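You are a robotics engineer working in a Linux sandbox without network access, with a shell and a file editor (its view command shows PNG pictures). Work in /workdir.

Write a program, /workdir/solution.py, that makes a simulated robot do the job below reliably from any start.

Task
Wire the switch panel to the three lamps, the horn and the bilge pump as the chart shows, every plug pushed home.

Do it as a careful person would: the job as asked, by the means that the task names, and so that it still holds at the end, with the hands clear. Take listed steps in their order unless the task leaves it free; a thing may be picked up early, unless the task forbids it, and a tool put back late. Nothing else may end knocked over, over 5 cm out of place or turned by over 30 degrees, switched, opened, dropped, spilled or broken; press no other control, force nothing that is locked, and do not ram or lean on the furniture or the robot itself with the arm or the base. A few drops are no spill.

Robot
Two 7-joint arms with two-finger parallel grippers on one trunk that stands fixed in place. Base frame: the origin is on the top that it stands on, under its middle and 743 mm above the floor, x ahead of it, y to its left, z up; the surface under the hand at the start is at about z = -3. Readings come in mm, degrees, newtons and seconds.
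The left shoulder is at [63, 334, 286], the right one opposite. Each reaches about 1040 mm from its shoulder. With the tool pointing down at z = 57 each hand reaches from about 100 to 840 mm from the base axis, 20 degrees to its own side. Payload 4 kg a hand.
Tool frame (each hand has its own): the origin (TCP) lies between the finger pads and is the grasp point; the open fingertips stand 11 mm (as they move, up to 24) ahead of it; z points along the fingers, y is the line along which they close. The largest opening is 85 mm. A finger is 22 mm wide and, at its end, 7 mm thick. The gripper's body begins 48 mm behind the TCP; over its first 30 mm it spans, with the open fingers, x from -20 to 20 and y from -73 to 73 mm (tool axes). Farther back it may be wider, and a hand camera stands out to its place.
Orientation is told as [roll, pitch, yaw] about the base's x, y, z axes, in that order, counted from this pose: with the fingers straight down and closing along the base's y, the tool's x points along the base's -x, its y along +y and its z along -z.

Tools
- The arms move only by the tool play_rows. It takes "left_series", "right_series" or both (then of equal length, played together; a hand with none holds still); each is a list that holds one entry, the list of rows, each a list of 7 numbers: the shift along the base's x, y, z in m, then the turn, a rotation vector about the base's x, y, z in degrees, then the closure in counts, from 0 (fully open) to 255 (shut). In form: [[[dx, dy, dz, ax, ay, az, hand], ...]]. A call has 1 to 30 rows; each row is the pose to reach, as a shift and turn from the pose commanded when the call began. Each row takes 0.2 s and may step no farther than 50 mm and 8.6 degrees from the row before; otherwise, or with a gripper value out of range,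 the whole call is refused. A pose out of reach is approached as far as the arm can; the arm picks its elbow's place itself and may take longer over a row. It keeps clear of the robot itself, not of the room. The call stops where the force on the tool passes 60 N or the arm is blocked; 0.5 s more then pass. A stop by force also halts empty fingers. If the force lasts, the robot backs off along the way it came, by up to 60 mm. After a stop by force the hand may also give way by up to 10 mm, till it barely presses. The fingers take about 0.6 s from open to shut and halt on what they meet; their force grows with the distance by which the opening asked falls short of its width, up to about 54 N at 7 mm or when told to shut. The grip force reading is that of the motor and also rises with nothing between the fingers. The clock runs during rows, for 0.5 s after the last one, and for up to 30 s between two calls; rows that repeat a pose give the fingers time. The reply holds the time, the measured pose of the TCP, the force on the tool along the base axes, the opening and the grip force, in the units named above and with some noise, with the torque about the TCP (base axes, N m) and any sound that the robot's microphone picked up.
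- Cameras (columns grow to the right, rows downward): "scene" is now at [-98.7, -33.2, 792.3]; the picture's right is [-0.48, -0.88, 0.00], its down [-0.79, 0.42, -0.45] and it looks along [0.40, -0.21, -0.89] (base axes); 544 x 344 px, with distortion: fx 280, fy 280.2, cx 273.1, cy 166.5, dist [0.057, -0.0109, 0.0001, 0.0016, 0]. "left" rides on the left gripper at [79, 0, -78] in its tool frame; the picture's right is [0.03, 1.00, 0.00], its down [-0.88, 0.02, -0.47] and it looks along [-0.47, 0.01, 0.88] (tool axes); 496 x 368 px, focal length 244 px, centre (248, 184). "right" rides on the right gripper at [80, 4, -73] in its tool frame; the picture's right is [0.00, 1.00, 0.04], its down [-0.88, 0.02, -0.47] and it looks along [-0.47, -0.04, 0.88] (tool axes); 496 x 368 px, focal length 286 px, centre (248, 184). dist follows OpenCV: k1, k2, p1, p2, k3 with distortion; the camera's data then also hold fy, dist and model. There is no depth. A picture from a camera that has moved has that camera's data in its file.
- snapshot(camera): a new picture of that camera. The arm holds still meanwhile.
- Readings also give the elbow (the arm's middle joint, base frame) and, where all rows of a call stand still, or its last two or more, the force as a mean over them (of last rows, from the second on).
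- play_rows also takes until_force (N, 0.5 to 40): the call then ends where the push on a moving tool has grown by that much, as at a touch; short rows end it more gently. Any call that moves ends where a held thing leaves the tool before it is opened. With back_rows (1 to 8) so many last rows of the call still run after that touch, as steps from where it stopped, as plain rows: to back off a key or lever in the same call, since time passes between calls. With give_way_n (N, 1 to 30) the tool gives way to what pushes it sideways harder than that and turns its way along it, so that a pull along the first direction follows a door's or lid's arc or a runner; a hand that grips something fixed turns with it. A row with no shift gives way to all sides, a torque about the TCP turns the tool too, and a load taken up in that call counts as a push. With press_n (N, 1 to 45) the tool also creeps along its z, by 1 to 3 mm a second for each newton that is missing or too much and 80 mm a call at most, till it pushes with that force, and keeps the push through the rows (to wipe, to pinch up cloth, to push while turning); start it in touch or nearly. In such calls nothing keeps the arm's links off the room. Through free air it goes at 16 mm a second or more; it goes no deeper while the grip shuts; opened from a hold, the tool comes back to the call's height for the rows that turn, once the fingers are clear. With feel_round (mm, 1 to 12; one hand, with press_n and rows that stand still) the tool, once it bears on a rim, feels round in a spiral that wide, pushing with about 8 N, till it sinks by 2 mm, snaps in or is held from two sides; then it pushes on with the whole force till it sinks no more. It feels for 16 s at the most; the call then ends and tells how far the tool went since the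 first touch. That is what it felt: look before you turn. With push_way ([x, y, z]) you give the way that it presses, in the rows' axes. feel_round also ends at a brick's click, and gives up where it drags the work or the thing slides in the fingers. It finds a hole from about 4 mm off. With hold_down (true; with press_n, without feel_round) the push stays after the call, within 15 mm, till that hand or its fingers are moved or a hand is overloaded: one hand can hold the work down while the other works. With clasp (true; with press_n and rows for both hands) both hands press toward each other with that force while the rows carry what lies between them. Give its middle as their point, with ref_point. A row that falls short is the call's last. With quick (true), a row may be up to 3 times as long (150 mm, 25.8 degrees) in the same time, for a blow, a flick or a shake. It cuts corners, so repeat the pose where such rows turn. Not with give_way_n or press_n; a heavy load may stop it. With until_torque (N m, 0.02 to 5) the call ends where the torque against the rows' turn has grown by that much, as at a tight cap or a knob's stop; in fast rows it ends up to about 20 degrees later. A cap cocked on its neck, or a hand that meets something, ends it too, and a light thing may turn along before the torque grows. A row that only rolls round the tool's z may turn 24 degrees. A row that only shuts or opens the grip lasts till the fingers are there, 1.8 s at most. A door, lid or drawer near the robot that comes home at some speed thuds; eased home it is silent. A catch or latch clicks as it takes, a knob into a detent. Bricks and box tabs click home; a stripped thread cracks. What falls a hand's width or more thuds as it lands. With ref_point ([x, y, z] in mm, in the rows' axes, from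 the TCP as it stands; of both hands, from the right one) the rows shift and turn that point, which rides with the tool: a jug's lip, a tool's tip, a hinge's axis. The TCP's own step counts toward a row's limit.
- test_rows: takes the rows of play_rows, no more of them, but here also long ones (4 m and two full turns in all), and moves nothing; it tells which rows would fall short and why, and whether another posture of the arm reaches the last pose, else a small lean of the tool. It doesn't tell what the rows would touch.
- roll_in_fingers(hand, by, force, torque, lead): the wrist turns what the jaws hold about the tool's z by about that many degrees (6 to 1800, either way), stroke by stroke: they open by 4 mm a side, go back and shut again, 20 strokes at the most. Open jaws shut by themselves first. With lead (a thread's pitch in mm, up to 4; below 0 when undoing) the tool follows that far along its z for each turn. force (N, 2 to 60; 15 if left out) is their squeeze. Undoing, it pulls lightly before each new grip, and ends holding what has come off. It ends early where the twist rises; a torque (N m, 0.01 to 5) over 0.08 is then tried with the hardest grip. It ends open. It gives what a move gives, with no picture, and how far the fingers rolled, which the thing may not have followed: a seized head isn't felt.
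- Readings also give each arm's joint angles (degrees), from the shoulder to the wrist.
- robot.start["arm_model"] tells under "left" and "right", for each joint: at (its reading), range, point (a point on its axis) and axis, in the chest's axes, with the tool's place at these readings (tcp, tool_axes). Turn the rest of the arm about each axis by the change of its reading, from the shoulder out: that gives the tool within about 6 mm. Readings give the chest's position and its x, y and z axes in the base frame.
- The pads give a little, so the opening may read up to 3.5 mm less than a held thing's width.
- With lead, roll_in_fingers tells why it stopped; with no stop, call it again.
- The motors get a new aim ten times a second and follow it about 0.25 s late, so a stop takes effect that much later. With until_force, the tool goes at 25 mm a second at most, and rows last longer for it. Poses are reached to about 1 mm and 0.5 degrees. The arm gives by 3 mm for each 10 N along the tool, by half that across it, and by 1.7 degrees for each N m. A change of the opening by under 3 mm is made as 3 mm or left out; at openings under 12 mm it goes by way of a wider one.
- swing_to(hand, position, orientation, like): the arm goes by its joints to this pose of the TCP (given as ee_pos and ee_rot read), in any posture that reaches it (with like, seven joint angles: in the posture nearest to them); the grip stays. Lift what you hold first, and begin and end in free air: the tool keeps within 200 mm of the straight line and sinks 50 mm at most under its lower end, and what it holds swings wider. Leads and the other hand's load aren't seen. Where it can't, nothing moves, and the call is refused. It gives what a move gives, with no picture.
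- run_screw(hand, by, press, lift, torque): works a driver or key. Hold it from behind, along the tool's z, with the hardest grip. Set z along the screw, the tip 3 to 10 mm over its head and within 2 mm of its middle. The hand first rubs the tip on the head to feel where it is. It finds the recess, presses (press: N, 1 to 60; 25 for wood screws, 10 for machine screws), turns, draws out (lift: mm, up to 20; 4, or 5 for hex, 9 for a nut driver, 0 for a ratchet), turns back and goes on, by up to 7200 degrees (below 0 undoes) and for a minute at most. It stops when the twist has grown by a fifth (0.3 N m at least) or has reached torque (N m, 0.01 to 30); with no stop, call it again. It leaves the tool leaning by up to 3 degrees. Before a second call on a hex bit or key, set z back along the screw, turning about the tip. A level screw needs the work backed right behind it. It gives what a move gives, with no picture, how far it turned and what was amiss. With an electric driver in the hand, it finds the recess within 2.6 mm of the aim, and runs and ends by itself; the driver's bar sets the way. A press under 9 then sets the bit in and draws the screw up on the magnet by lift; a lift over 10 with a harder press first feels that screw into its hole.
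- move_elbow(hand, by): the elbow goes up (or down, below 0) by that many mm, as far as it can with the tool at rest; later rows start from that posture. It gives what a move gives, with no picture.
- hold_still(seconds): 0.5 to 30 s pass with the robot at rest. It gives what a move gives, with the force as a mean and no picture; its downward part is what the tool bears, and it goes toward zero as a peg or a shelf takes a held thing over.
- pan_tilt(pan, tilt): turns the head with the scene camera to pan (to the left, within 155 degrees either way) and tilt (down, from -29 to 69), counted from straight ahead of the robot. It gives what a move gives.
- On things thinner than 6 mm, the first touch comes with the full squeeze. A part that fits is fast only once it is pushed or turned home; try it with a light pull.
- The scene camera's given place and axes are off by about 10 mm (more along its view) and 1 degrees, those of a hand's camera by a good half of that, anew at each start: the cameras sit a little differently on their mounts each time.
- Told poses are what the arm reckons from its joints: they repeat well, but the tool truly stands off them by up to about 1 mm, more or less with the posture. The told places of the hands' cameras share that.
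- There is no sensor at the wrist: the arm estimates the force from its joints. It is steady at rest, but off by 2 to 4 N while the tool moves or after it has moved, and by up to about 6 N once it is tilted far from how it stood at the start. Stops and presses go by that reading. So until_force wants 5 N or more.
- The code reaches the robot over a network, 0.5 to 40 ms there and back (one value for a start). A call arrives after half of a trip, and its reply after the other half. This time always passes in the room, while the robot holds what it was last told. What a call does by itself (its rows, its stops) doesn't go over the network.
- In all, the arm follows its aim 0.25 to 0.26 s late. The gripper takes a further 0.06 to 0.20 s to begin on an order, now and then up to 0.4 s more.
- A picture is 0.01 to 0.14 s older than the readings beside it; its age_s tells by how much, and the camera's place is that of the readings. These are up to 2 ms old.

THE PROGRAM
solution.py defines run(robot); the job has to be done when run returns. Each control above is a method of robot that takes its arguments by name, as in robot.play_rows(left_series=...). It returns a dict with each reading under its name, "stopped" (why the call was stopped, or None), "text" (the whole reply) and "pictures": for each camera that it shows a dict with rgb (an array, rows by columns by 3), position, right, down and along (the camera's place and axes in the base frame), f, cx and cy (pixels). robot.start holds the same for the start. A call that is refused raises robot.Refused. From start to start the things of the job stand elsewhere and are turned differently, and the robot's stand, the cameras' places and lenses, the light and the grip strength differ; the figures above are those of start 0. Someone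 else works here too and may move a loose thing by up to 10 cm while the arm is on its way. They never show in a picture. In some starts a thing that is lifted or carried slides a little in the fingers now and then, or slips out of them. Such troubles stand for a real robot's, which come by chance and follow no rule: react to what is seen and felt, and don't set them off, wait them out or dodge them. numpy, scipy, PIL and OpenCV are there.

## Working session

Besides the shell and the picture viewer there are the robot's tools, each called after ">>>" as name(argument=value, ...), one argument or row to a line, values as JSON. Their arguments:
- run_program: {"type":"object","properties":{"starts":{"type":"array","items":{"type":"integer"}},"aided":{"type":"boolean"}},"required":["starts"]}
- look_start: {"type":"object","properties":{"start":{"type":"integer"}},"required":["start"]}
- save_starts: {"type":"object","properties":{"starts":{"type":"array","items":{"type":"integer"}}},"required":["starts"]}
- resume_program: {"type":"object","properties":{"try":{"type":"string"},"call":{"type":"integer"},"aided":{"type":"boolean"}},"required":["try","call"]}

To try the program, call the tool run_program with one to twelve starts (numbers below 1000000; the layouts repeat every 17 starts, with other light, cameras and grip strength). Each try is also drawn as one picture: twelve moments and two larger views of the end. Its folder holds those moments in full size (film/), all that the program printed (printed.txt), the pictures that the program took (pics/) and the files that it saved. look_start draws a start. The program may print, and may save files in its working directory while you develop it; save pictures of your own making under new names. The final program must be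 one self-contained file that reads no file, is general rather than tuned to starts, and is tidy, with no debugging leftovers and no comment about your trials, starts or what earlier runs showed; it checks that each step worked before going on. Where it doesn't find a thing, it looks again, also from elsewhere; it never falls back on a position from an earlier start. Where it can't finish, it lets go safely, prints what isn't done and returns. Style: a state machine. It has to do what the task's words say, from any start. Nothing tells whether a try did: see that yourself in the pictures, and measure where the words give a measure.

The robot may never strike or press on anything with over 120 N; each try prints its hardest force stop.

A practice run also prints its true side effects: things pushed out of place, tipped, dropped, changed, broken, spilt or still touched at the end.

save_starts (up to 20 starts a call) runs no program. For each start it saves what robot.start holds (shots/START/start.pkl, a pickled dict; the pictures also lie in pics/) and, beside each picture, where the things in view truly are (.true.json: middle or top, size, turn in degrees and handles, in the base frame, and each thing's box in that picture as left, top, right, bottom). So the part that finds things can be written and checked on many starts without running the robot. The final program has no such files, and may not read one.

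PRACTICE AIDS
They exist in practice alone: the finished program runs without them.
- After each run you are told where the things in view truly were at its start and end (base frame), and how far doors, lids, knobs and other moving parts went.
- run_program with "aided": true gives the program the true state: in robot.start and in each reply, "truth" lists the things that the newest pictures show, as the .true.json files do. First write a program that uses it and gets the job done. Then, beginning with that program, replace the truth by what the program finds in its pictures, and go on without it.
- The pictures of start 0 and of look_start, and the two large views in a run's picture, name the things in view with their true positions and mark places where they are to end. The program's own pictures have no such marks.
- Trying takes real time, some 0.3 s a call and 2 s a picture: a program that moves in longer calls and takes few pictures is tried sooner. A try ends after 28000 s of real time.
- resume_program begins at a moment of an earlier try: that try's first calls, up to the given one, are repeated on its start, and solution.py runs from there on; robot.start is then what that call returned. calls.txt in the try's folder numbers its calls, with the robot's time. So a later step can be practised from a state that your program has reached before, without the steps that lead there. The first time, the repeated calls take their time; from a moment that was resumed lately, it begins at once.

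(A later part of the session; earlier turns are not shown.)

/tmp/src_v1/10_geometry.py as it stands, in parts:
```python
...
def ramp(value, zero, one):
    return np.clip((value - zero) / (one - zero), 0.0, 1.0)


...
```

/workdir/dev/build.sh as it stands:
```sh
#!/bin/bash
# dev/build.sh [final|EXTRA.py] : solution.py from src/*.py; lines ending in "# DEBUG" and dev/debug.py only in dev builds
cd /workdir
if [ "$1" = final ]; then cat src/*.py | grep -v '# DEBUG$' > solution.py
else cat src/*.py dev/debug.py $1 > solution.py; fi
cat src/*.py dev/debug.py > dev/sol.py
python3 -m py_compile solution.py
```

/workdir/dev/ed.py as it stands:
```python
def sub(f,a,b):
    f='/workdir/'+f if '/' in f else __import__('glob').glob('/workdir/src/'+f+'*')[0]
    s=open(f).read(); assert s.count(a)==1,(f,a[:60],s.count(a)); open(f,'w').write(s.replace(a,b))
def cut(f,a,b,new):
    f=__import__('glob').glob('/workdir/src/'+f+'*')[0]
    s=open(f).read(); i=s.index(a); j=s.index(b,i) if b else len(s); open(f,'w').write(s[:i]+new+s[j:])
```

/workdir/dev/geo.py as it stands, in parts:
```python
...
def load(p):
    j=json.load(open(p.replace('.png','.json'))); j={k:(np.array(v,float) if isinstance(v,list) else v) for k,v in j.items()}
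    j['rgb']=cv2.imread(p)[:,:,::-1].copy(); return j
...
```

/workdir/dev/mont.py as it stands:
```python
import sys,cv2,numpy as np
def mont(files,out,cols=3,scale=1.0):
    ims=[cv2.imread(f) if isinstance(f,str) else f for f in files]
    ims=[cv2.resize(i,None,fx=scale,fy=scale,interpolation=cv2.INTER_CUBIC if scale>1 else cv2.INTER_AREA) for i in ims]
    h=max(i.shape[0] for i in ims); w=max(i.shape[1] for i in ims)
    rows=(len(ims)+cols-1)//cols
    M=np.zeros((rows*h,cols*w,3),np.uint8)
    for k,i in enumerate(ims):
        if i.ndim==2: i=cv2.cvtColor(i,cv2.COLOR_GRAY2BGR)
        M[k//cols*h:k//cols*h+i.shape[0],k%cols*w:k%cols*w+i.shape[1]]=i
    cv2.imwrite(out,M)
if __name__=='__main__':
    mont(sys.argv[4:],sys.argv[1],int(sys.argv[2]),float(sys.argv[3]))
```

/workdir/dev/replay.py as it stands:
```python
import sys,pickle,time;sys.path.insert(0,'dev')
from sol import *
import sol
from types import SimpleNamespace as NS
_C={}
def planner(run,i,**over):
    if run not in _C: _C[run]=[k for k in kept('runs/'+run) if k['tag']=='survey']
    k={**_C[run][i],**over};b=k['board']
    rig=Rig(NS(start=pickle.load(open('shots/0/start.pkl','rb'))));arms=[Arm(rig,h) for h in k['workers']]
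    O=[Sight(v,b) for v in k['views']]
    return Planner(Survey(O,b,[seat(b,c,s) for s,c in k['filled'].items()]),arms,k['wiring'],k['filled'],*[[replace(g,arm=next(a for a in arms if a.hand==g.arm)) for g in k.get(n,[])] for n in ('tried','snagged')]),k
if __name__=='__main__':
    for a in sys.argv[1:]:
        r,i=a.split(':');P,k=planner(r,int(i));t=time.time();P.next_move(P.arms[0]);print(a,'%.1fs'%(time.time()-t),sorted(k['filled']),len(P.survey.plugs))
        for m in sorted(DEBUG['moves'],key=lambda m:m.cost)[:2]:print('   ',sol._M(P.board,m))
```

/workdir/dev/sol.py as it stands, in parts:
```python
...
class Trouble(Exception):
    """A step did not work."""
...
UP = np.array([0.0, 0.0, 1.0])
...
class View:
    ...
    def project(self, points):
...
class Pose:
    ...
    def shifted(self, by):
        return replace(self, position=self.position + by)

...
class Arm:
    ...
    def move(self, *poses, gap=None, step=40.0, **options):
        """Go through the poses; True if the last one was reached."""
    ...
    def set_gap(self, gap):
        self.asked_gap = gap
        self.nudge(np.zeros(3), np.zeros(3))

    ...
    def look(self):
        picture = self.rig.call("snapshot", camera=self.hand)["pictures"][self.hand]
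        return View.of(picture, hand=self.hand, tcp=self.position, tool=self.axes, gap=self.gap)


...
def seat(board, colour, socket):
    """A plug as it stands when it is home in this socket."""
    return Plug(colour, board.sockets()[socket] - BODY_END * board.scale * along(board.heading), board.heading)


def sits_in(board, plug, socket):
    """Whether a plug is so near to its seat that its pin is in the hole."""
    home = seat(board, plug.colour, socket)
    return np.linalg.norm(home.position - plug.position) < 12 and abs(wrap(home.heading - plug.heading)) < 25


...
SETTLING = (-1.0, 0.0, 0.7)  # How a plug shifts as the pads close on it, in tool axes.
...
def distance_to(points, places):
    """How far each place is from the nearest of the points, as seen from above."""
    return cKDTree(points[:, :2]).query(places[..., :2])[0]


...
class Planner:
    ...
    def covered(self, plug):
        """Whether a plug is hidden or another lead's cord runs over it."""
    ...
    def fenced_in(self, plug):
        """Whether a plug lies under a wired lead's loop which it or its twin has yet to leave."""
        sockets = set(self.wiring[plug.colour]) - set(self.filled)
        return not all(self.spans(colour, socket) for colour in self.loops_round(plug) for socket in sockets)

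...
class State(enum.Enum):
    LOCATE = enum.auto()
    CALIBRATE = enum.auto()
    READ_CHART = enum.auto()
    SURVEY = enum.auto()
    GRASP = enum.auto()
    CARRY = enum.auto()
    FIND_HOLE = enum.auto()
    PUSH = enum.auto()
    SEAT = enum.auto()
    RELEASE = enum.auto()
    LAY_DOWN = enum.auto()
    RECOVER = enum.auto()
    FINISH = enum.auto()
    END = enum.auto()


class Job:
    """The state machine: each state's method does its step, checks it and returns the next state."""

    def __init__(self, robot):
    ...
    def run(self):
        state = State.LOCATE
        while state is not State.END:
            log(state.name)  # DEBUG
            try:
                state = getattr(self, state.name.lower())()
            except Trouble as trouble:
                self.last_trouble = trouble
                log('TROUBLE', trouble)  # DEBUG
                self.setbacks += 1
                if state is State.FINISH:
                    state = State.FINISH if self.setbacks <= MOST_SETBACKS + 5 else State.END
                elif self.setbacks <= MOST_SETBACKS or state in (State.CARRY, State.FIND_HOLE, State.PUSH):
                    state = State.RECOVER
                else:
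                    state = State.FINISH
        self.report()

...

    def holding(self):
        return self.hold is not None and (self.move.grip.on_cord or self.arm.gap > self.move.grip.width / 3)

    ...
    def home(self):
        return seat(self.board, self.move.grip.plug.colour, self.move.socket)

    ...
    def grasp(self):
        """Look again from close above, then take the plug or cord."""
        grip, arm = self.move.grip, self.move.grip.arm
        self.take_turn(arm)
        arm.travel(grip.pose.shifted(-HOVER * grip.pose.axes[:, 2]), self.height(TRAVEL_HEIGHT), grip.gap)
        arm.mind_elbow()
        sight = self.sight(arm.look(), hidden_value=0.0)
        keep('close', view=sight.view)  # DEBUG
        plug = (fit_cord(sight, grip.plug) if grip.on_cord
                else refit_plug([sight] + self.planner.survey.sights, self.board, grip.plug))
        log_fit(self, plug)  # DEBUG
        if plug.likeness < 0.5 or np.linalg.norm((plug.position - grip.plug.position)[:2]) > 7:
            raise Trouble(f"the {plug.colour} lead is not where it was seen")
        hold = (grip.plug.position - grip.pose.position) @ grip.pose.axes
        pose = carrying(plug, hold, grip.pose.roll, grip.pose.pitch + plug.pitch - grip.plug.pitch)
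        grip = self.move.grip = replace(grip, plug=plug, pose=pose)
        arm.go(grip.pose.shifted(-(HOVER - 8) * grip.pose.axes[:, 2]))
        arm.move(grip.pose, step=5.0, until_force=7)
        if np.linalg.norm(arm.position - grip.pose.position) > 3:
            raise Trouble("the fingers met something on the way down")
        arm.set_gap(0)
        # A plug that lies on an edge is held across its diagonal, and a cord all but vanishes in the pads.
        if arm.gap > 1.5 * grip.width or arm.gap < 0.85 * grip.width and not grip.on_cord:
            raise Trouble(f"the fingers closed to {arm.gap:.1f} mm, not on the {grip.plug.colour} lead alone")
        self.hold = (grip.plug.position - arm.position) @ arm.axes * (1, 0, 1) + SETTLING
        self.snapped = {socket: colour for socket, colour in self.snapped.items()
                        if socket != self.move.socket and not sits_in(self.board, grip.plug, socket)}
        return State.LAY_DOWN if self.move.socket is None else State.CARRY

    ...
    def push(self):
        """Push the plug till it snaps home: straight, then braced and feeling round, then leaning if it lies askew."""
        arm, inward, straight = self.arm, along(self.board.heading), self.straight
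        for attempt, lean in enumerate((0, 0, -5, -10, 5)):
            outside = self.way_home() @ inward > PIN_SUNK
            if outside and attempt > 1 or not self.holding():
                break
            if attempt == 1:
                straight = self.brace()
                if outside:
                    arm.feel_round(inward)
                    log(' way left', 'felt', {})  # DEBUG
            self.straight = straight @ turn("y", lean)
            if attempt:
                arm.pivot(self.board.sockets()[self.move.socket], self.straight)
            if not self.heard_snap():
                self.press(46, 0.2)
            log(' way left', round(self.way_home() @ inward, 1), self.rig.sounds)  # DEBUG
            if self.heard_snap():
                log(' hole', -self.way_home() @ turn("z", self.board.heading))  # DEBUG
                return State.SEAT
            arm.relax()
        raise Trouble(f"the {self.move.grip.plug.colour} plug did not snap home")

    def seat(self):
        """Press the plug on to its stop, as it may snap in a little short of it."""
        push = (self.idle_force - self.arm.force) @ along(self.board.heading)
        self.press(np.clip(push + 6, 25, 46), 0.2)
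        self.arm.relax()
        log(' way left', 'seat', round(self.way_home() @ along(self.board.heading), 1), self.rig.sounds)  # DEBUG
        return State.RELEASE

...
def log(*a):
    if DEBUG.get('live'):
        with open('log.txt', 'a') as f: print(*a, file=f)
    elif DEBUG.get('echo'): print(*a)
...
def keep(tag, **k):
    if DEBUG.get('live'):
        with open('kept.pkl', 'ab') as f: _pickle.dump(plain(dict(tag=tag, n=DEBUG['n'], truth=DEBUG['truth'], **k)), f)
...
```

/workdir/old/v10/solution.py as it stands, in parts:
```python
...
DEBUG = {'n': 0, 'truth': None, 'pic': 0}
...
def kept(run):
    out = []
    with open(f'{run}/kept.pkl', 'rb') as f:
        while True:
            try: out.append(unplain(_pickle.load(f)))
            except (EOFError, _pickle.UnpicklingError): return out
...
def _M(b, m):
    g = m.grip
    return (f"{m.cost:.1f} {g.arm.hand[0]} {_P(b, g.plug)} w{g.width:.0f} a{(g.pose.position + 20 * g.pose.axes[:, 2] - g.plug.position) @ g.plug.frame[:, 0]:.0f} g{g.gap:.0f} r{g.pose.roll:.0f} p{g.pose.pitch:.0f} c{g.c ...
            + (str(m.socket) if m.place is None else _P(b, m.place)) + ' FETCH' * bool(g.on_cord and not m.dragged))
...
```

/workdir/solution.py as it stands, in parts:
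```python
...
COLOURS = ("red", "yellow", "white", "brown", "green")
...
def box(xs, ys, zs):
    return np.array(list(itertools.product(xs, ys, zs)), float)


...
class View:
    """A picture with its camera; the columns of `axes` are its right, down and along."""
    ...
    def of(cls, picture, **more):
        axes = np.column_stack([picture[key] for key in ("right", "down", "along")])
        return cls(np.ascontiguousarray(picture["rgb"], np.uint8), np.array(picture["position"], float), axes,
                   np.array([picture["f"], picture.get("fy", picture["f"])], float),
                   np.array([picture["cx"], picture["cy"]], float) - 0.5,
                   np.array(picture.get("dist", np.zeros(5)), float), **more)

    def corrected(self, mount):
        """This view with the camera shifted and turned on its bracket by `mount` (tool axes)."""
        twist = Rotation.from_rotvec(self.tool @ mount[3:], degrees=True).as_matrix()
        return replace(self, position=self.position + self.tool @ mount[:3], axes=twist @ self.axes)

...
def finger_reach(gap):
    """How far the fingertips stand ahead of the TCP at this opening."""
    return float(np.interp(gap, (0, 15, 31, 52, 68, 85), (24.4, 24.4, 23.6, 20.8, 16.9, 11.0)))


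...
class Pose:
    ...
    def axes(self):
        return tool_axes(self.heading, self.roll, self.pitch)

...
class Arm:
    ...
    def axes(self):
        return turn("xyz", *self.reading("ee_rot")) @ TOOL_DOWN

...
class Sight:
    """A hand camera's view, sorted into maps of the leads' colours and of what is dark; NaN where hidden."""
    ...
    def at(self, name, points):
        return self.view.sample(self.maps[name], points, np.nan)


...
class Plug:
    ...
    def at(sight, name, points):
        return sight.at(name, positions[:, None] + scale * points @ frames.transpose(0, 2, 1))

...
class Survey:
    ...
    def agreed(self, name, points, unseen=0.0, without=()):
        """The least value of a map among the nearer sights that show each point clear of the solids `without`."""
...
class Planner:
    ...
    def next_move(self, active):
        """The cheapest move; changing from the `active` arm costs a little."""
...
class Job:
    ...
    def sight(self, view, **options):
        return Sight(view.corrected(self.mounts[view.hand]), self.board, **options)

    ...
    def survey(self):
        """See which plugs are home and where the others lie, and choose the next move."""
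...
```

```bash
cd /workdir && python3 - <<'EOF'
import pickle,numpy as np
R=pickle.load(open('/tmp/soft_old.pkl','rb'))
P=[r for r in R if not r['cord']]
print(len(R),len(P),'same as logged',sum(r['logged'] and r['move'].split()[1:6]==r['logged'].split()[1:6] for r in P))
for n in('wired','soft'):
    print(n,np.histogram([r[n] for r in P],[-20,-8,-5,-2,0,2,4,7.9,9])[0])
for r in P:
    if min(r['wired'],r['soft'])<1: print(r['run'][:3],r['run'][9:],r['i'],'w%.0f s%.0f'%(r['wired'],r['soft']),r['move'][:75],[t[:25] for t in r['trouble']] or '',r['stop'] or '')
EOF
```

```text
722 645 same as logged 568
wired [ 10   8  10   6   9   9  22 571]
soft [ 19  11  13   8  16  17  38 523]
027 119065 15 w-11 s-11 6.0 l g(-101,158,11 h87 p1 L0.85) w16 a-0 g25 r0 p1 c6.0 -> 9  
027 119065 25 w-11 s-11 0.3 l g(-105,63,30 h110 p0 L0.80) w16 a-4 g30 r0 p0 c6.3 -> 4 ['the fingers closed to 0.0'] 
027 119065 26 w-3 s-3 1.1 l g(-106,60,27 h107 p0 L0.87) w16 a-4 g27 r0 p0 c7.1 -> 4  
027 23831 2 w8 s-2 -4.7 l r(-174,178,8 h-71 p0 L0.89) w16 a-4 g28 r0 p0 c1.3 -> 0  
027 23831 9 w-3 s3 1.6 l y(-258,288,11 h115 p0 L0.58) w16 a-4 g30 r0 p0 c0.7 -> 1 ['the left hand did not get'] 
027 6840 1 w8 s-0 -5.2 l r(-108,155,8 h-32 p0 L0.89) w16 a-4 g30 r0 p0 c0.8 -> 0  
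027 8528 4 w8 s-6 -4.9 l w(-166,-48,8 h-87 p0 L0.94) w15 a-4 g29 r0 p0 c1.1 -> 2  
027 8547 12 w8 s-1 -4.7 r w(-207,157,9 h-96 p3 L0.86) w15 a0 g29 r0 p3 c1.3 -> 2  
027 8547 17 w-3 s-3 -4.8 l g(-176,-84,7 h81 p0 L0.90) w15 a-4 g26 r0 p0 c1.2 -> 4  
027 8567 13 w-1 s-1 -5.1 l r(-149,178,8 h-55 p0 L0.90) w15 a-4 g27 r0 p0 c0.9 -> 0  
027 8575 12 w0 s2 -5.2 r g(-184,-89,7 h89 p0 L0.92) w15 a-4 g26 r0 p0 c0.8 -> 4  
027 8575 13 w-2 s-2 1.1 r y(-77,226,7 h16 p0 L0.90) w15 a-4 g29 r0 p0 c1.1 -> 1  
027 8586 11 w8 s-4 1.8 r g(-238,59,8 h29 p0 L0.84) w15 a-4 g27 r0 p0 c1.8 -> 9  
027 8586 12 w-8 s-10 -4.8 r g(-178,-104,8 h92 p0 L0.92) w15 a-4 g29 r0 p0 c1.2 -> 4  
027 8602 3 w8 s-3 2.2 r b(-118,-221,8 h-5 p0 L0.87) w15 a-4 g27 r0 p5 c1.2 -> 3  
027 8602 11 w-6 s-6 -4.8 l r(-135,174,10 h85 p0 L0.87) w15 a-4 g27 r0 p0 c1.2 -> 5  
038 68017 18 w8 s-5 1.4 r b(-123,-223,7 h-7 p0 L0.81) w15 a-4 g27 r0 p5 c1.3 -> 3  
038 68017 21 w-2 s-7 -4.6 l g(-174,-100,8 h83 p0 L0.90) w15 a-4 g29 r0 p0 c1.4 -> 4  
038 68065 15 w8 s-0 8.7 l y(-274,364,8 h-12 p0 L0.74) w16 a-19 g28 r4 p-5 c4.0 -> y(-206,348,8  ['the yellow lead is not wh'] 
038 68070 9 w-4 s-6 -4.8 l g(-175,-101,8 h69 p0 L0.90) w15 a-4 g29 r0 p0 c1.2 -> 4  
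038 69802 11 w-6 s-6 2.9 l y(-85,334,8 h43 p0 L0.89) w15 a-12 g25 r0 p-5 c2.9 -> 1 ['the fingers met something'] 
038 69802 17 w8 s-10 6.4 l r(-246,29,8 h35 p0 L0.83) w15 a-19 g29 r0 p0 c2.4 -> r(-222,92,8 h30   
038 69802 19 w-8 s-10 2.3 r r(-137,221,8 h-84 p0 L0.84) w15 a-4 g29 r0 p0 c2.3 -> 0  
038 69802 20 w-6 s-6 -9.9 l r(-17,374,37 h2 p-4 L0.84) w15 a-4 g29 r0 p-4 c2.1 -> 5  
038 69825 13 w-11 s-11 -2.6 l g(-109,-50,11 h39 p-5 L0.85) w16 a-4 g30 r0 p-5 c3.4 -> 4  
038 69850 8 w-2 s-2 -5.0 l g(-109,-16,13 h121 p14 L0.82) w16 a-4 g27 r0 p14 c1.0 -> 4 ['the green plug did not sn'] 
038 69881 7 w8 s-10 -4.6 r w(-126,-54,8 h-76 p0 L0.92) w15 a-4 g29 r0 p0 c1.4 -> 2  
038 69881 10 w4 s0 1.3 l b(-183,-216,8 h8 p0 L0.90) w15 a-4 g25 r0 p0 c1.3 -> 3  
038 69881 13 w-10 s-10 -4.7 l g(-169,-82,8 h77 p0 L0.90) w15 a-4 g29 r0 p0 c1.3 -> 4  
038 69920 14 w-1 s-1 -5.2 l r(-147,208,8 h-70 p0 L0.86) w15 a-4 g29 r0 p0 c0.8 -> 0  
040 85017 3 w8 s-4 1.6 r b(-121,-224,8 h-7 p0 L0.83) w15 a-4 g29 r0 p5 c1.2 -> 3  
040 85017 11 w-6 s-6 -4.8 l r(-134,175,9 h86 p0 L0.88) w15 a-4 g27 r0 p0 c1.2 -> 5  
040 86734 3 w8 s-9 2.6 r r(-172,182,8 h5 p0 L0.82) w15 a-12 g29 r0 p0 c2.6 -> 5  
040 86734 12 w8 s-3 1.3 r b(-120,-221,8 h-4 p-1 L0.87) w15 a-4 g27 r-4 p4 c1.3 -> 3  
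040 86734 17 w8 s-0 1.8 r y(-211,335,8 h31 p-2 L0.86) w15 a-12 g27 r0 p-2 c1.8 -> 1  
040 86786 8 w-4 s-4 -4.8 l y(-132,231,8 h59 p0 L0.89) w15 a-4 g29 r0 p5 c1.2 -> 6  
040 86786 10 w8 s-9 1.4 r g(-248,116,8 h22 p0 L0.86) w15 a-4 g29 r0 p0 c1.4 -> 9  
040 86786 11 w0 s-10 -4.8 r g(-168,-96,8 h68 p0 L0.90) w15 a-4 g29 r0 p0 c1.2 -> 4  
040 86807 6 w-4 s-4 -5.0 r g(-142,-49,8 h68 p0 L0.92) w15 a-4 g29 r0 p0 c1.0 -> 4  
040 86807 8 w8 s-10 4.3 r r(-130,136,8 h4 p0 L0.83) w15 a-4 g29 r0 p0 c1.3 -> r(-206,124,8 h0 p  
040 86807 9 w8 s-10 4.1 r r(-160,254,8 h15 p0 L0.91) w15 a-4 g29 r0 p0 c1.3 -> r(-198,268,8 h15  
040 86807 18 w1 s1 1.2 l w(-145,-74,8 h-33 p0 L0.91) w15 a0 g29 r0 p0 c1.2 -> 7  
040 86826 13 w-7 s-10 1.4 l w(-154,-228,7 h-97 p0 L0.88) w15 a-4 g29 r0 p0 c1.4 -> 7  
040 86826 14 w-6 s-6 -4.2 r w(-117,-115,9 h-81 p4 L0.85) w15 a-4 g26 r0 p4 c1.8 -> 2  
040 86826 16 w-11 s-11 -4.6 r y(-109,250,7 h64 p0 L0.82) w15 a-4 g29 r0 p0 c1.4 -> 6 ['the fingers closed to 2.4'] 
040 86844 9 w8 s1 -5.0 r w(-214,-50,11 h-95 p4 L0.86) w15 a-0 g29 r0 p4 c1.0 -> 2  
040 86862 6 w8 s0 3.9 r g(-154,-20,8 h18 p0 L0.88) w16 a-4 g27 r0 p0 c0.8 -> g(-222,-36,8 h15  
040 86862 12 w-1 s-7 -4.8 r g(-173,-99,8 h78 p0 L0.90) w16 a-4 g30 r0 p0 c1.2 -> 4  
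040 86936 12 w-1 s3 -5.1 l g(-182,-93,8 h87 p0 L0.91) w15 a-4 g27 r0 p0 c0.9 -> 4  
044 267852 2 w8 s0 2.0 l r(-112,203,7 h-19 p0 L0.87) w15 a-8 g25 r0 p0 c1.8 -> 0  
044 267852 12 w-4 s2 -4.9 l g(-174,-110,8 h83 p0 L0.90) w15 a-4 g29 r0 p0 c1.1 -> 4  
044 339610 8 w-2 s-6 -4.7 l g(-172,-102,8 h88 p-1 L0.91) w15 a-4 g27 r0 p-1 c1.3 -> 4  
044 339610 10 w-3 s-3 -4.7 l y(-136,258,8 h72 p0 L0.87) w15 a-4 g27 r4 p-5 c1.3 -> 6  
044 439891 6 w-9 s-9 -4.3 r g(-115,-71,8 h60 p0 L0.86) w15 a-0 g25 r0 p0 c1.7 -> 4 ['the cord holds the plug b'] 
044 472155 2 w8 s-2 -4.9 l r(-176,186,10 h-81 p0 L0.89) w16 a-4 g27 r0 p0 c1.1 -> 0  
044 49415 13 w-6 s-6 -4.7 r g(-160,-65,7 h77 p0 L0.92) w15 a-4 g26 r0 p5 c1.3 -> 4  
044 620808 13 w-11 s-4 -5.0 l b(-143,-251,8 h-58 p0 L0.85) w15 a-4 g29 r0 p0 c1.0 -> 8 ['the cord holds the plug b'] ['60']
044 977403 8 w-9 s-10 4.3 l r(-141,136,8 h26 p0 L0.86) w15 a-4 g29 r0 p0 c1.2 -> r(-206,92,8 h30   
044 977403 13 w8 s-10 1.2 r w(-279,16,8 h-8 p0 L0.83) w15 a-4 g29 r0 p0 c1.2 -> 7  
044 977403 17 w-8 s-10 -4.8 r g(-160,-78,8 h75 p0 L0.91) w15 a-4 g29 r0 p0 c1.2 -> 4  
```

```bash
cd /workdir && cat dev/ed.py | head -12 && sed -n '/^class View/,/def outline/p' src/10_geometry.py && python3 - <<'EOF'
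import sys;sys.path.insert(0,'dev')
from ed import sub
sub('60','''        """Points about a plug or a piece of cord: those the fingers must miss, and cords that they may press on."""''',
'''        """Points about a plug or a piece of cord: those the fingers must miss, all cords, and the wired cords."""''')
sub('60','''        low, high = points[:3], points[3:]
        cords = [low[self.survey.agreed("taken", low, without=known) > 0.6]]
        cords += [high[self.survey.agreed(colour, high) > 0.5] for colour in set(self.filled.values()) - {plug.colour}]
''','''        low = points[:3]
        wired = [np.zeros((0, 3))] + [points[self.survey.agreed(colour, points) > 0.5]
                                      for colour in set(self.filled.values()) - {plug.colour}]
        cords = wired + [low[self.survey.agreed("taken", low, without=known) > 0.6]]
''')
sub('60','''else hard), np.vstack(cords)
''','''else hard), np.vstack(cords), np.vstack(wired)
''')
sub('60','''            hard, soft = (clearance''','''            hard, soft, wired = (clearance''')
sub('60','''                cost = (1.2 / (hard + 1) + 0.7 * ramp(soft, 4, -8) + 0.8 / left + 0.8 / right
''','''                cost = (1.2 / (hard + 1) + 0.7 * ramp(soft, 4, -8) + 4 * ramp(wired, 0, -11) + 0.8 / left + 0.8 / right
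''')
EOF
dev/build.sh && cp old/v13/solution.py solution.py
```

```text
def sub(f,a,b):
    f='/workdir/'+f if '/' in f else __import__('glob').glob('/workdir/src/'+f+'*')[0]
    s=open(f).read(); assert s.count(a)==1,(f,a[:60],s.count(a)); open(f,'w').write(s.replace(a,b))
def cut(f,a,b,new):
    f=__import__('glob').glob('/workdir/src/'+f+'*')[0]
    s=open(f).read(); i=s.index(a); j=s.index(b,i) if b else len(s); open(f,'w').write(s[:i]+new+s[j:])
class View:
    """A picture with its camera; the columns of `axes` are its right, down and along."""
    rgb: np.ndarray
    position: np.ndarray
    axes: np.ndarray
    focal: np.ndarray
    centre: np.ndarray
    dist: np.ndarray
    hand: str = None
    tcp: np.ndarray = None
    tool: np.ndarray = None
    gap: float = None

    @classmethod
    def of(cls, picture, **more):
        axes = np.column_stack([picture[key] for key in ("right", "down", "along")])
        return cls(np.ascontiguousarray(picture["rgb"], np.uint8), np.array(picture["position"], float), axes,
                   np.array([picture["f"], picture.get("fy", picture["f"])], float),
                   np.array([picture["cx"], picture["cy"]], float) - 0.5,
                   np.array(picture.get("dist", np.zeros(5)), float), **more)

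    def corrected(self, mount):
        """This view with the camera shifted and turned on its bracket by `mount` (tool axes)."""
        twist = Rotation.from_rotvec(self.tool @ mount[3:], degrees=True).as_matrix()
        return replace(self, position=self.position + self.tool @ mount[:3], axes=twist @ self.axes)

    def depth(self, points):
        return (points - self.position) @ self.axes[:, 2]

    def project(self, points):
        local = (points - self.position) @ self.axes
        flat = local[..., :2] / np.maximum(local[..., 2:], 1.0)
        if self.dist.any():
            k1, k2, p1, p2, k3 = self.dist
            x, y = flat[..., 0], flat[..., 1]
            r2 = np.minimum(x * x + y * y, 3.0)
            gain = 1 + r2 * (k1 + r2 * (k2 + r2 * k3))
            flat = np.stack([x * gain + 2 * p1 * x * y + p2 * (r2 + 2 * x * x),
                             y * gain + 2 * p2 * x * y + p1 * (r2 + 2 * y * y)], -1)
        return flat * self.focal + self.centre

    def sample(self, image, points, outside=0.0):
        """Values of `image` (in this view's pixels) at a grid of points in space."""
        pixels = self.project(points).astype(np.float32).reshape(-1, points.shape[-2], 2)
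        values = cv2.remap(image, pixels[..., 0], pixels[..., 1], cv2.INTER_LINEAR,
                           borderMode=cv2.BORDER_CONSTANT, borderValue=(outside,) * 4)
        return values.reshape(points.shape[:-1] + image.shape[2:])

    def outline(self, solids):
```

```bash
cd /workdir && python3 - <<'EOF'
import sys;sys.path.insert(0,'dev')
from ed import sub
sub('50','''class Survey:
''','''def between_fingers(sight, colour):
    """The share of the fingers' width over which a hand's own sight shows a lead between their tips."""
    view = sight.view
    places = box(np.arange(-11, 12), np.linspace(-0.5, 0.5, 25) * view.gap, finger_reach(view.gap) - np.array([3, 10]))
    return (sight.at(colour, (view.tcp + places @ view.tool.T).reshape(23, -1, 3)) > 0.6).any(axis=1).mean()


class Survey:
''')
EOF
dev/build.sh && cp old/v13/solution.py solution.py && cat > dev/t_72351.py <<'EOF'
import sys,json;sys.path.insert(0,'dev')
from replay import *
K=kept('runs/051_start72351');S=[k for k in K if k['tag']=='survey'];k=S[8];b=k['board'];print(k['filled'])
def load(f,hand,gap):
    ref=next(x['view'] for x in K if x['tag']=='socket' and x['view'].hand==hand)
    p=json.load(open(f+'.json'));p['rgb']=cv2.imread(f+'.png')[...,::-1];v=View.of(p)
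    u,_,w=np.linalg.svd(v.axes@ref.axes.T@ref.tool);tool=u@w
    return replace(v,hand=hand,gap=gap,tool=tool,tcp=v.position-tool@((ref.position-ref.tcp)@ref.tool)).corrected(k['mounts'][hand])
V=[load(f'runs/049_start72351/pics/{n}_left','left',85) for n in (248,250,252,254)]
P,_=planner('051_start72351',8,views=V,filled={3:'brown',8:'brown',9:'green'},tried=[],snagged=[])
for _ in range(3):
    m=P.next_move(P.arms[0])
    for x in sorted(DEBUG['moves'],key=lambda m:m.cost)[:3]:print('   ',sol._M(b,x))
    P.tried.append(m.grip);print()
s=Sight(load('runs/054_start72351/pics/288_right','right',27.2),b)
print({c:between_fingers(s,c) for c in COLOURS})
EOF
python3 dev/t_72351.py; python3 dev/replay.py 044_start620808:13 044_start439891:6 040_start86826:16 038_start69825:13 038_start69881:13 044_start977403:17 040_start85017:11 044_start49415:13 027_start8586:12
```

```text
{3: 'brown', 8: 'brown', 9: 'green', 4: 'green'}
    0.2 l g(-114,-101,7 h59 p0 L0.00) w7 a0 g21 r0 p0 c0.6 -> g(-134,-152,7 h59 p0 L0.00)
    0.3 r g(-114,-101,7 h59 p0 L0.00) w7 a0 g21 r0 p0 c0.5 -> g(-139,-104,7 h59 p0 L0.00)
    1.3 l g(-163,-189,2 h69 p0 L0.00) w7 a0 g21 r0 p0 c0.7 -> g(-114,-331,2 h69 p0 L0.00)

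    1.3 l g(-163,-189,2 h69 p0 L0.00) w7 a0 g21 r0 p0 c0.7 -> g(-114,-331,2 h69 p0 L0.00)
    1.4 l g(-168,-201,2 h67 p0 L0.00) w7 a0 g21 r0 p0 c0.6 -> g(-123,-334,2 h67 p0 L0.00)
    1.6 l g(-171,-212,2 h77 p0 L0.00) w7 a0 g21 r0 p0 c0.7 -> g(-130,-335,2 h77 p0 L0.00)

    1.7 l g(-114,-101,7 h59 p0 L0.00) w7 a0 g21 r0 p0 c2.1 -> g(-134,-152,7 h59 p0 L0.00)
    1.8 l g(-173,-228,2 h-87 p0 L0.00) w7 a0 g21 r0 p0 c0.7 -> g(-136,-337,2 h-87 p0 L0.00)
    2.0 l g(-171,-242,2 h-75 p0 L0.00) w7 a0 g21 r0 p0 c0.7 -> g(-137,-342,2 h-75 p0 L0.00)

{'red': np.float64(0.0), 'yellow': np.float64(0.0), 'white': np.float64(0.0), 'brown': np.float64(0.391304347826087), 'green': np.float64(1.0)}
044_start620808:13 0.4s [0, 1, 2, 3, 4, 5, 6, 7, 9] 1
    -1.1 l b(-143,-251,8 h-58 p0 L0.85) w15 a-4 g25 r0 p0 c4.9 -> 8
    0.6 l b(-143,-251,8 h-58 p0 L0.85) w15 a-4 g25 r0 p0 c4.9 -> b(-206,-212,8 h-45 p0 L0.00)
044_start439891:6 0.4s [3, 8, 9] 7
    -3.0 l g(-115,-71,8 h60 p0 L0.86) w15 a-12 g25 r0 p0 c3.0 -> 4
    -2.7 r g(-115,-71,8 h60 p0 L0.86) w15 a-12 g25 r0 p0 c3.3 -> 4
040_start86826:16 0.9s [0, 1, 2, 3, 4, 5, 7, 8, 9] 1
    -0.9 l y(-109,250,7 h64 p0 L0.82) w15 a-4 g29 r0 p0 c5.1 -> 6
    -0.8 r y(-109,250,7 h64 p0 L0.82) w15 a-4 g29 r0 p0 c5.2 -> 6
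038_start69825:13 1.6s [0, 1, 2, 3, 5, 6, 7, 8, 9] 1
    1.2 l g(-109,-50,11 h39 p-5 L0.85) w16 a-0 g26 r0 p-5 c7.2 -> 4
    7.0 r g(-14,-290,38 h0 p0 L0.00) w16 a-4 g28 r0 p0 c0.0 -> g(-206,52,8 h0 p0 L0.00)
038_start69881:13 0.0s [0, 1, 2, 3, 5, 6, 7, 8, 9] 1
    -2.6 r g(-169,-82,8 h77 p0 L0.90) w15 a-4 g25 r0 p0 c3.4 -> 4
    -2.5 l g(-169,-82,8 h77 p0 L0.90) w15 a-4 g25 r0 p0 c3.5 -> 4
044_start977403:17 0.0s [0, 1, 2, 3, 5, 6, 7, 8, 9] 1
    -4.1 r g(-160,-78,8 h75 p0 L0.91) w15 a-12 g29 r0 p0 c1.9 -> 4
    -4.0 l g(-160,-78,8 h75 p0 L0.91) w15 a-12 g29 r0 p0 c2.0 -> 4
040_start85017:11 0.1s [0, 2, 3, 4, 7, 8, 9] 3
    -3.4 l r(-134,175,9 h86 p0 L0.88) w15 a-0 g25 r0 p0 c2.6 -> 5
    -3.4 r r(-134,175,9 h86 p0 L0.88) w15 a-0 g25 r0 p0 c2.6 -> 5
044_start49415:13 0.1s [0, 1, 2, 3, 5, 6, 7, 8, 9] 1
    -3.5 r g(-160,-65,7 h77 p0 L0.92) w15 a0 g24 r-4 p5 c2.5 -> 4
    -3.3 l g(-160,-65,7 h77 p0 L0.92) w15 a0 g24 r0 p0 c2.7 -> 4
027_start8586:12 0.0s [0, 1, 2, 3, 5, 6, 7, 8, 9] 1
    -3.0 r g(-178,-104,8 h92 p0 L0.92) w15 a-4 g25 r0 p0 c3.0 -> 4
    -3.0 l g(-178,-104,8 h92 p0 L0.92) w15 a-4 g25 r0 p0 c3.0 -> 4
```

```bash
cd /workdir && cat >> dev/t_72351.py <<'EOF'
g=[p for p in P.survey.plugs if p.colour=='green'][0];print(P.covered(g),P.fenced_in(g),[sol._M(b,x) for x in DEBUG['moves'] if x.socket==4])
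v=s.view;Z=5;im=cv2.resize(v.rgb[...,::-1],None,fx=Z,fy=Z,interpolation=cv2.INTER_CUBIC)
h=cv2.resize(np.isnan(s.maps['brown']).astype(np.uint8),None,fx=Z,fy=Z,interpolation=cv2.INTER_NEAREST)
cv2.drawContours(im,cv2.findContours(h,cv2.RETR_LIST,cv2.CHAIN_APPROX_NONE)[0],-1,(255,255,0),1)
for z,c in((3,(0,0,255)),(10,(255,0,0))):
    for p in v.project(v.tcp+box(np.arange(-11,12,2),np.linspace(-.5,.5,13)*v.gap,(finger_reach(v.gap)-z,))@v.tool.T): cv2.circle(im,tuple(((p+.5)*Z).astype(int).tolist()),1,c,-1)
m=cv2.resize(np.nan_to_num(np.dstack([s.maps[c] for c in('white','green','brown')]),nan=.3)*255,None,fx=Z,fy=Z,interpolation=cv2.INTER_NEAREST).astype(np.uint8)
cv2.imwrite('view/m.png',np.hstack([x[200*Z:340*Z,180*Z:320*Z] for x in(im,m)]))
EOF
python3 dev/t_72351.py | tail -1
```

```text
True False ['16.5 r g(-91,-63,8 h58 p0 L0.84) w15 a-12 g25 r0 p0 c2.5 -> 4', '16.6 l g(-91,-63,8 h58 p0 L0.84) w15 a-12 g25 r0 p0 c2.6 -> 4']
```

View /workdir/view/m.png

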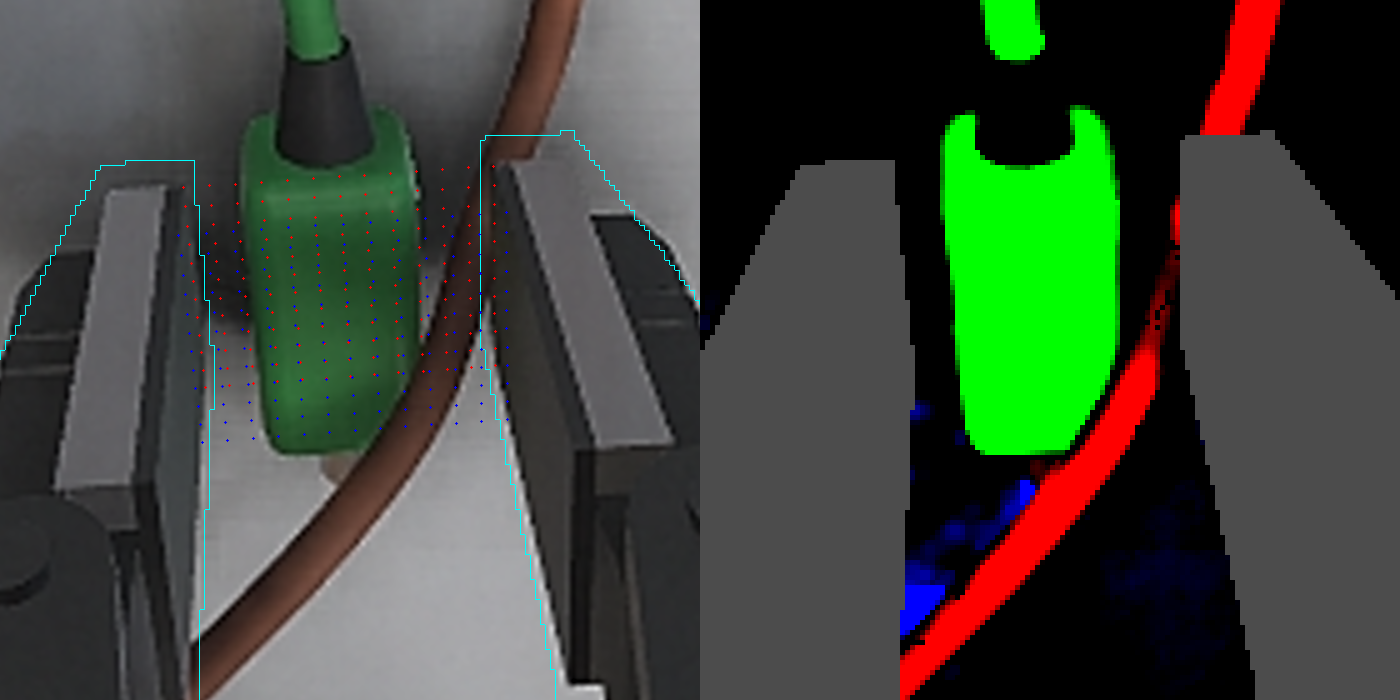

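```bash
cd /workdir && cat > solution.py <<'EOF'
import re
def run(robot):
    at = robot.start['right_ee_pos']; home = list(at)
    def go(dz, c, rows=2, **k):
        nonlocal at
        d = [0, 0, 0] if dz is None else [(home[0]-at[0])/1000, (home[1]-at[1])/1000, (home[2]+dz-at[2])/1000]
        r = robot.play_rows(right_series=[[[*[x*(i+1)/rows for x in d],0,0,0,c] for i in range(rows)]], **k)
        at = r['right_ee_pos']
        print(f"{c} z{at[2]:.0f} g{r['right_finger_gap']} f{r['right_grip_force']:.0f}", re.findall(r'limit at \d+|left the tool|changed', r['stopped'] or '') or '', end=' | ')
        return r
    for k in range(3):
        go(None, 220); go(20, 220, until_force=10); go(0, 220, 4, until_force=10); go(None, 173); print()
    go(None, 220); go(20, 220, until_force=10); robot.snapshot(camera='right')
    go(None, 255); robot.snapshot(camera='right'); go(None, 255, 10); go(60, 255, until_force=10); robot.snapshot(camera='right')
EOF
```

```text
(no output)
```

>>> resume_program(
  try="049_start72351",
  call=247,
)

```text
start 72351: the program ran to its end; ended at 446 s after 20 calls; force stops 0; side effects: wire green lead a is still touched; wire brown lead is still touched; picture: runs/055_start72351/film.png
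truly, at the start (base frame, mm): red lead middle [198.0, 122.0, -4.0]; red plug middle [300.0, 146.0, -1.0], turned -89.0 degrees; red plug middle [298.0, 101.0, -1.0], turned -88.0 degrees; yellow lead middle [246.0, 268.0, -5.0]; yellow plug middle [361.0, 263.0, -1.0], turned -111.0 degrees; yellow plug middle [324.0, 209.0, -1.0], turned -103.0 degrees; white lead middle [158.0, -160.0, -5.0]; white plug middle [254.0, -148.0, -1.0], turned -108.0 degrees; white plug middle [256.0, -190.0, -1.0], turned -107.0 degrees; brown lead middle [196.0, -227.0, -3.0]; brown plug middle [311.0, -255.0, -1.0], turned -113.0 degrees; brown plug middle [267.0, -274.0, -1.0], turned -101.0 degrees; green lead middle [219.0, 56.0, -5.0]; green plug middle [346.0, 75.0, -1.0], turned -104.0 degrees; green plug middle [269.0, -50.0, -1.0], turned -141.0 degrees; wiring chart middle [624.0, -26.0, 139.0], turned -101.0 degrees
truly, at the end (base frame, mm): red lead middle [201.0, 89.0, -5.0]; red plug middle [299.0, 145.0, -1.0], turned -77.0 degrees; red plug middle [297.0, 88.0, -1.0], turned -65.0 degrees; yellow lead middle [246.0, 268.0, -5.0]; yellow plug middle [361.0, 263.0, -1.0], turned -111.0 degrees; yellow plug middle [324.0, 209.0, -1.0], turned -103.0 degrees; white lead middle [61.0, -101.0, -5.0]; white plug middle [173.0, -81.0, -1.0], turned -94.0 degrees; white plug middle [147.0, -143.0, -1.0], turned -111.0 degrees; brown lead middle [257.0, -158.0, 26.0]; brown plug middle [363.0, -97.0, 28.0], turned -98.0 degrees; brown plug middle [341.0, -243.0, 28.0], turned -99.0 degrees; green lead middle [217.0, -254.0, 11.0]; green plug middle [261.0, -106.0, 34.0], turned -37.0 degrees; green plug middle [327.0, -337.0, 28.0], turned -100.0 degrees; wiring chart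 middle [624.0, -26.0, 139.0], turned -101.0 degrees
220 z22 g16.3 f41  | 220 z43 g16.3 f41  | 220 z23 g16.3 f42  | 173 z23 g27.2 f0  | 
220 z23 g16.0 f41  | 220 z42 g16.3 f41  | 220 z23 g16.3 f41 ['changed'] | 173 z23 g27.2 f0  | 
220 z24 g16.3 f42  | 220 z42 g16.3 f41  | 220 z23 g16.3 f42  | 173 z24 g27.2 f0  | 
220 z26 g16.3 f41  | 220 z39 g15.6 f28  | 255 z39 g15.2 f82  | 255 z39 g15.6 f82  | 255 z60 g15.6 f82 ['changed'] |
```

```bash
cd /workdir && cp old/v13/solution.py solution.py && python3 - <<'EOF'
import cv2,glob,sys
sys.path.insert(0,'dev')
from mont import mont
F=sorted(glob.glob('runs/055_start72351/pics/*right.png'))[-3:]
mont([cv2.imread(f)[130:330,130:370] for f in F],'view/m.png',3,1.8)
EOF
```

```text
(no output)
```

View /workdir/view/m.png

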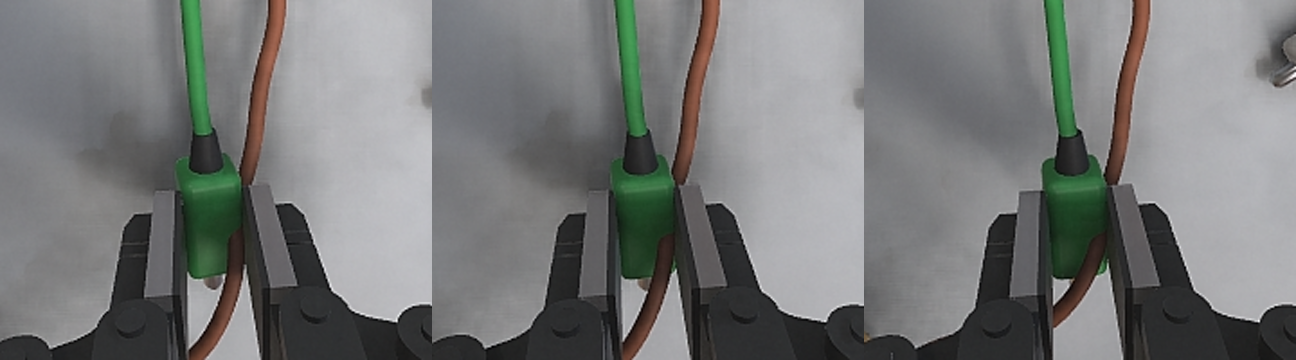

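```bash
cd /workdir && python3 - <<'EOF'
import sys;sys.path.insert(0,'dev')
from ed import sub,cut
sub('70','''    GRASP = enum.auto()
''','''    GRASP = enum.auto()
    SQUEEZE = enum.auto()
''')
sub('70','    SEAT = enum.auto()','    PRESS_ON = enum.auto()')
sub('70','return State.SEAT','return State.PRESS_ON')
sub('70','def seat(self):','def press_on(self):')
sub('70','''    END = enum.auto()

''','''    END = enum.auto()


WITH_LEAD_IN_HAND = (State.SQUEEZE, State.CARRY, State.FIND_HOLE, State.PUSH, State.PRESS_ON)

''')
sub('70','state in (State.CARRY, State.FIND_HOLE, State.PUSH):','state in WITH_LEAD_IN_HAND:')
sub('70','''"""Look again from close above, then take the plug or cord."""''','''"""Look again from close above, then lower the open fingers round the plug or cord."""''')
cut('70','''        arm.set_gap(0)
        # A plug that lies on an edge''','''        self.snapped = {socket: colour for socket, colour in self.snapped.items()
                        if socket != self.move.socket''','''        sight = self.sight(arm.look())
        keep('deep', view=sight.view, board=self.board, plug=plug)  # DEBUG
        log(' between', plug.colour, [(c, round(float(between_fingers(sight, c)), 2), c in self.filled.values(), min(999, distance_to(self.planner.cords[c], plug.position)) // 1) for c in COLOURS if c != plug.colour and between_fingers(sight, c)])  # DEBUG
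        for colour in set(self.filled.values()) - {plug.colour}:
            if distance_to(self.planner.cords[colour], plug.position) < 30 and between_fingers(sight, colour) > 0.25:
                raise Trouble(f"the {colour} cord lies between the fingers")
        return State.SQUEEZE

    def squeeze(self):
        """Shut the fingers; a loose plug gets their full force only in the air, where nothing can wedge under it."""
        grip, arm = self.move.grip, self.arm
        hold = (grip.plug.position - arm.position) @ arm.axes * (1, 0, 1) + SETTLING
        if not (grip.on_cord or any(sits_in(self.board, grip.plug, socket) for socket in self.wiring[grip.plug.colour])):
            self.close_fingers(grip.width - 1.5)
            arm.move(arm.pose.shifted(20 * UP), step=10.0, until_force=10)
        self.close_fingers(0)
        self.hold = hold
''')
sub('70','''    def holding(self):
''','''    def close_fingers(self, gap):
        grip = self.move.grip
        self.arm.set_gap(gap)
        # A plug that lies on an edge is held across its diagonal, and a cord all but vanishes in the pads.
        if self.arm.gap > 1.5 * grip.width or self.arm.gap < 0.85 * grip.width and not grip.on_cord:
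            raise Trouble(f"the fingers closed to {self.arm.gap:.1f} mm, not on the {grip.plug.colour} lead alone")

    def holding(self):
''')
EOF
dev/build.sh final && awk 'length>120{print FILENAME": "FNR": "length}' solution.py; python3 -c "
from scipy.spatial import cKDTree;import numpy as np;print(cKDTree(np.zeros((0,2))).query(np.zeros(2)))"; cat dev/pushes.sh; grep -h '^ hole' runs/044_*/log.txt runs/040_*/log.txt | tr -d '[]' | awk '{n++;for(i=2;i<5;i++){s[i]+=$i;q[i]+=$i*$i}}END{for(i=2;i<5;i++)print s[i]/n, sqrt(q[i]/n-(s[i]/n)^2)}'
```

```text
solution.py: 1793: 121
(inf, 0)
#!/bin/bash
# dev/pushes.sh RUNDIR : one line per move with its push attempts
grep -E 'MOVE|TROUBLE|way left' /workdir/runs/$1/log.txt | sed -E 's/ w[0-9]+ a.* (r-?[0-9]+) .*c[0-9.]+ / \1 /; s/\([^)]*\)//g; s/ \{\}//' | awk '/way left/{printf " |%s", substr($0,10); next}{printf "\n%s",$0}'; echo
-1.13542 1.213
-0.02 0.354166
0.0704167 0.586373
```

```bash
cd /workdir && python3 - <<'EOF'
import sys;sys.path.insert(0,'dev')
from ed import sub,cut
cut('70','''        if not (grip.on_cord or any(sits_in''','''        return State.LAY_DOWN if self.move.socket is None''','''        sockets = [socket for socket in self.wiring[grip.plug.colour] if sits_in(self.board, grip.plug, socket)]
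        if not grip.on_cord and not sockets:
            self.close_fingers(grip.width - 1.5)
            arm.move(arm.pose.shifted(20 * UP), step=10.0, until_force=10)
        self.close_fingers(0)
        self.hold = hold
        for socket in sockets + [self.move.socket]:
            self.snapped.pop(socket, None)
''')
sub('70','''only in the air, where nothing can wedge under it."""''','''only in the air, where it cannot wedge on the table."""''')
EOF
dev/build.sh final && awk 'length>120{print FILENAME": "FNR": "length}' solution.py; dev/build.sh
```

```text
(no output)
```

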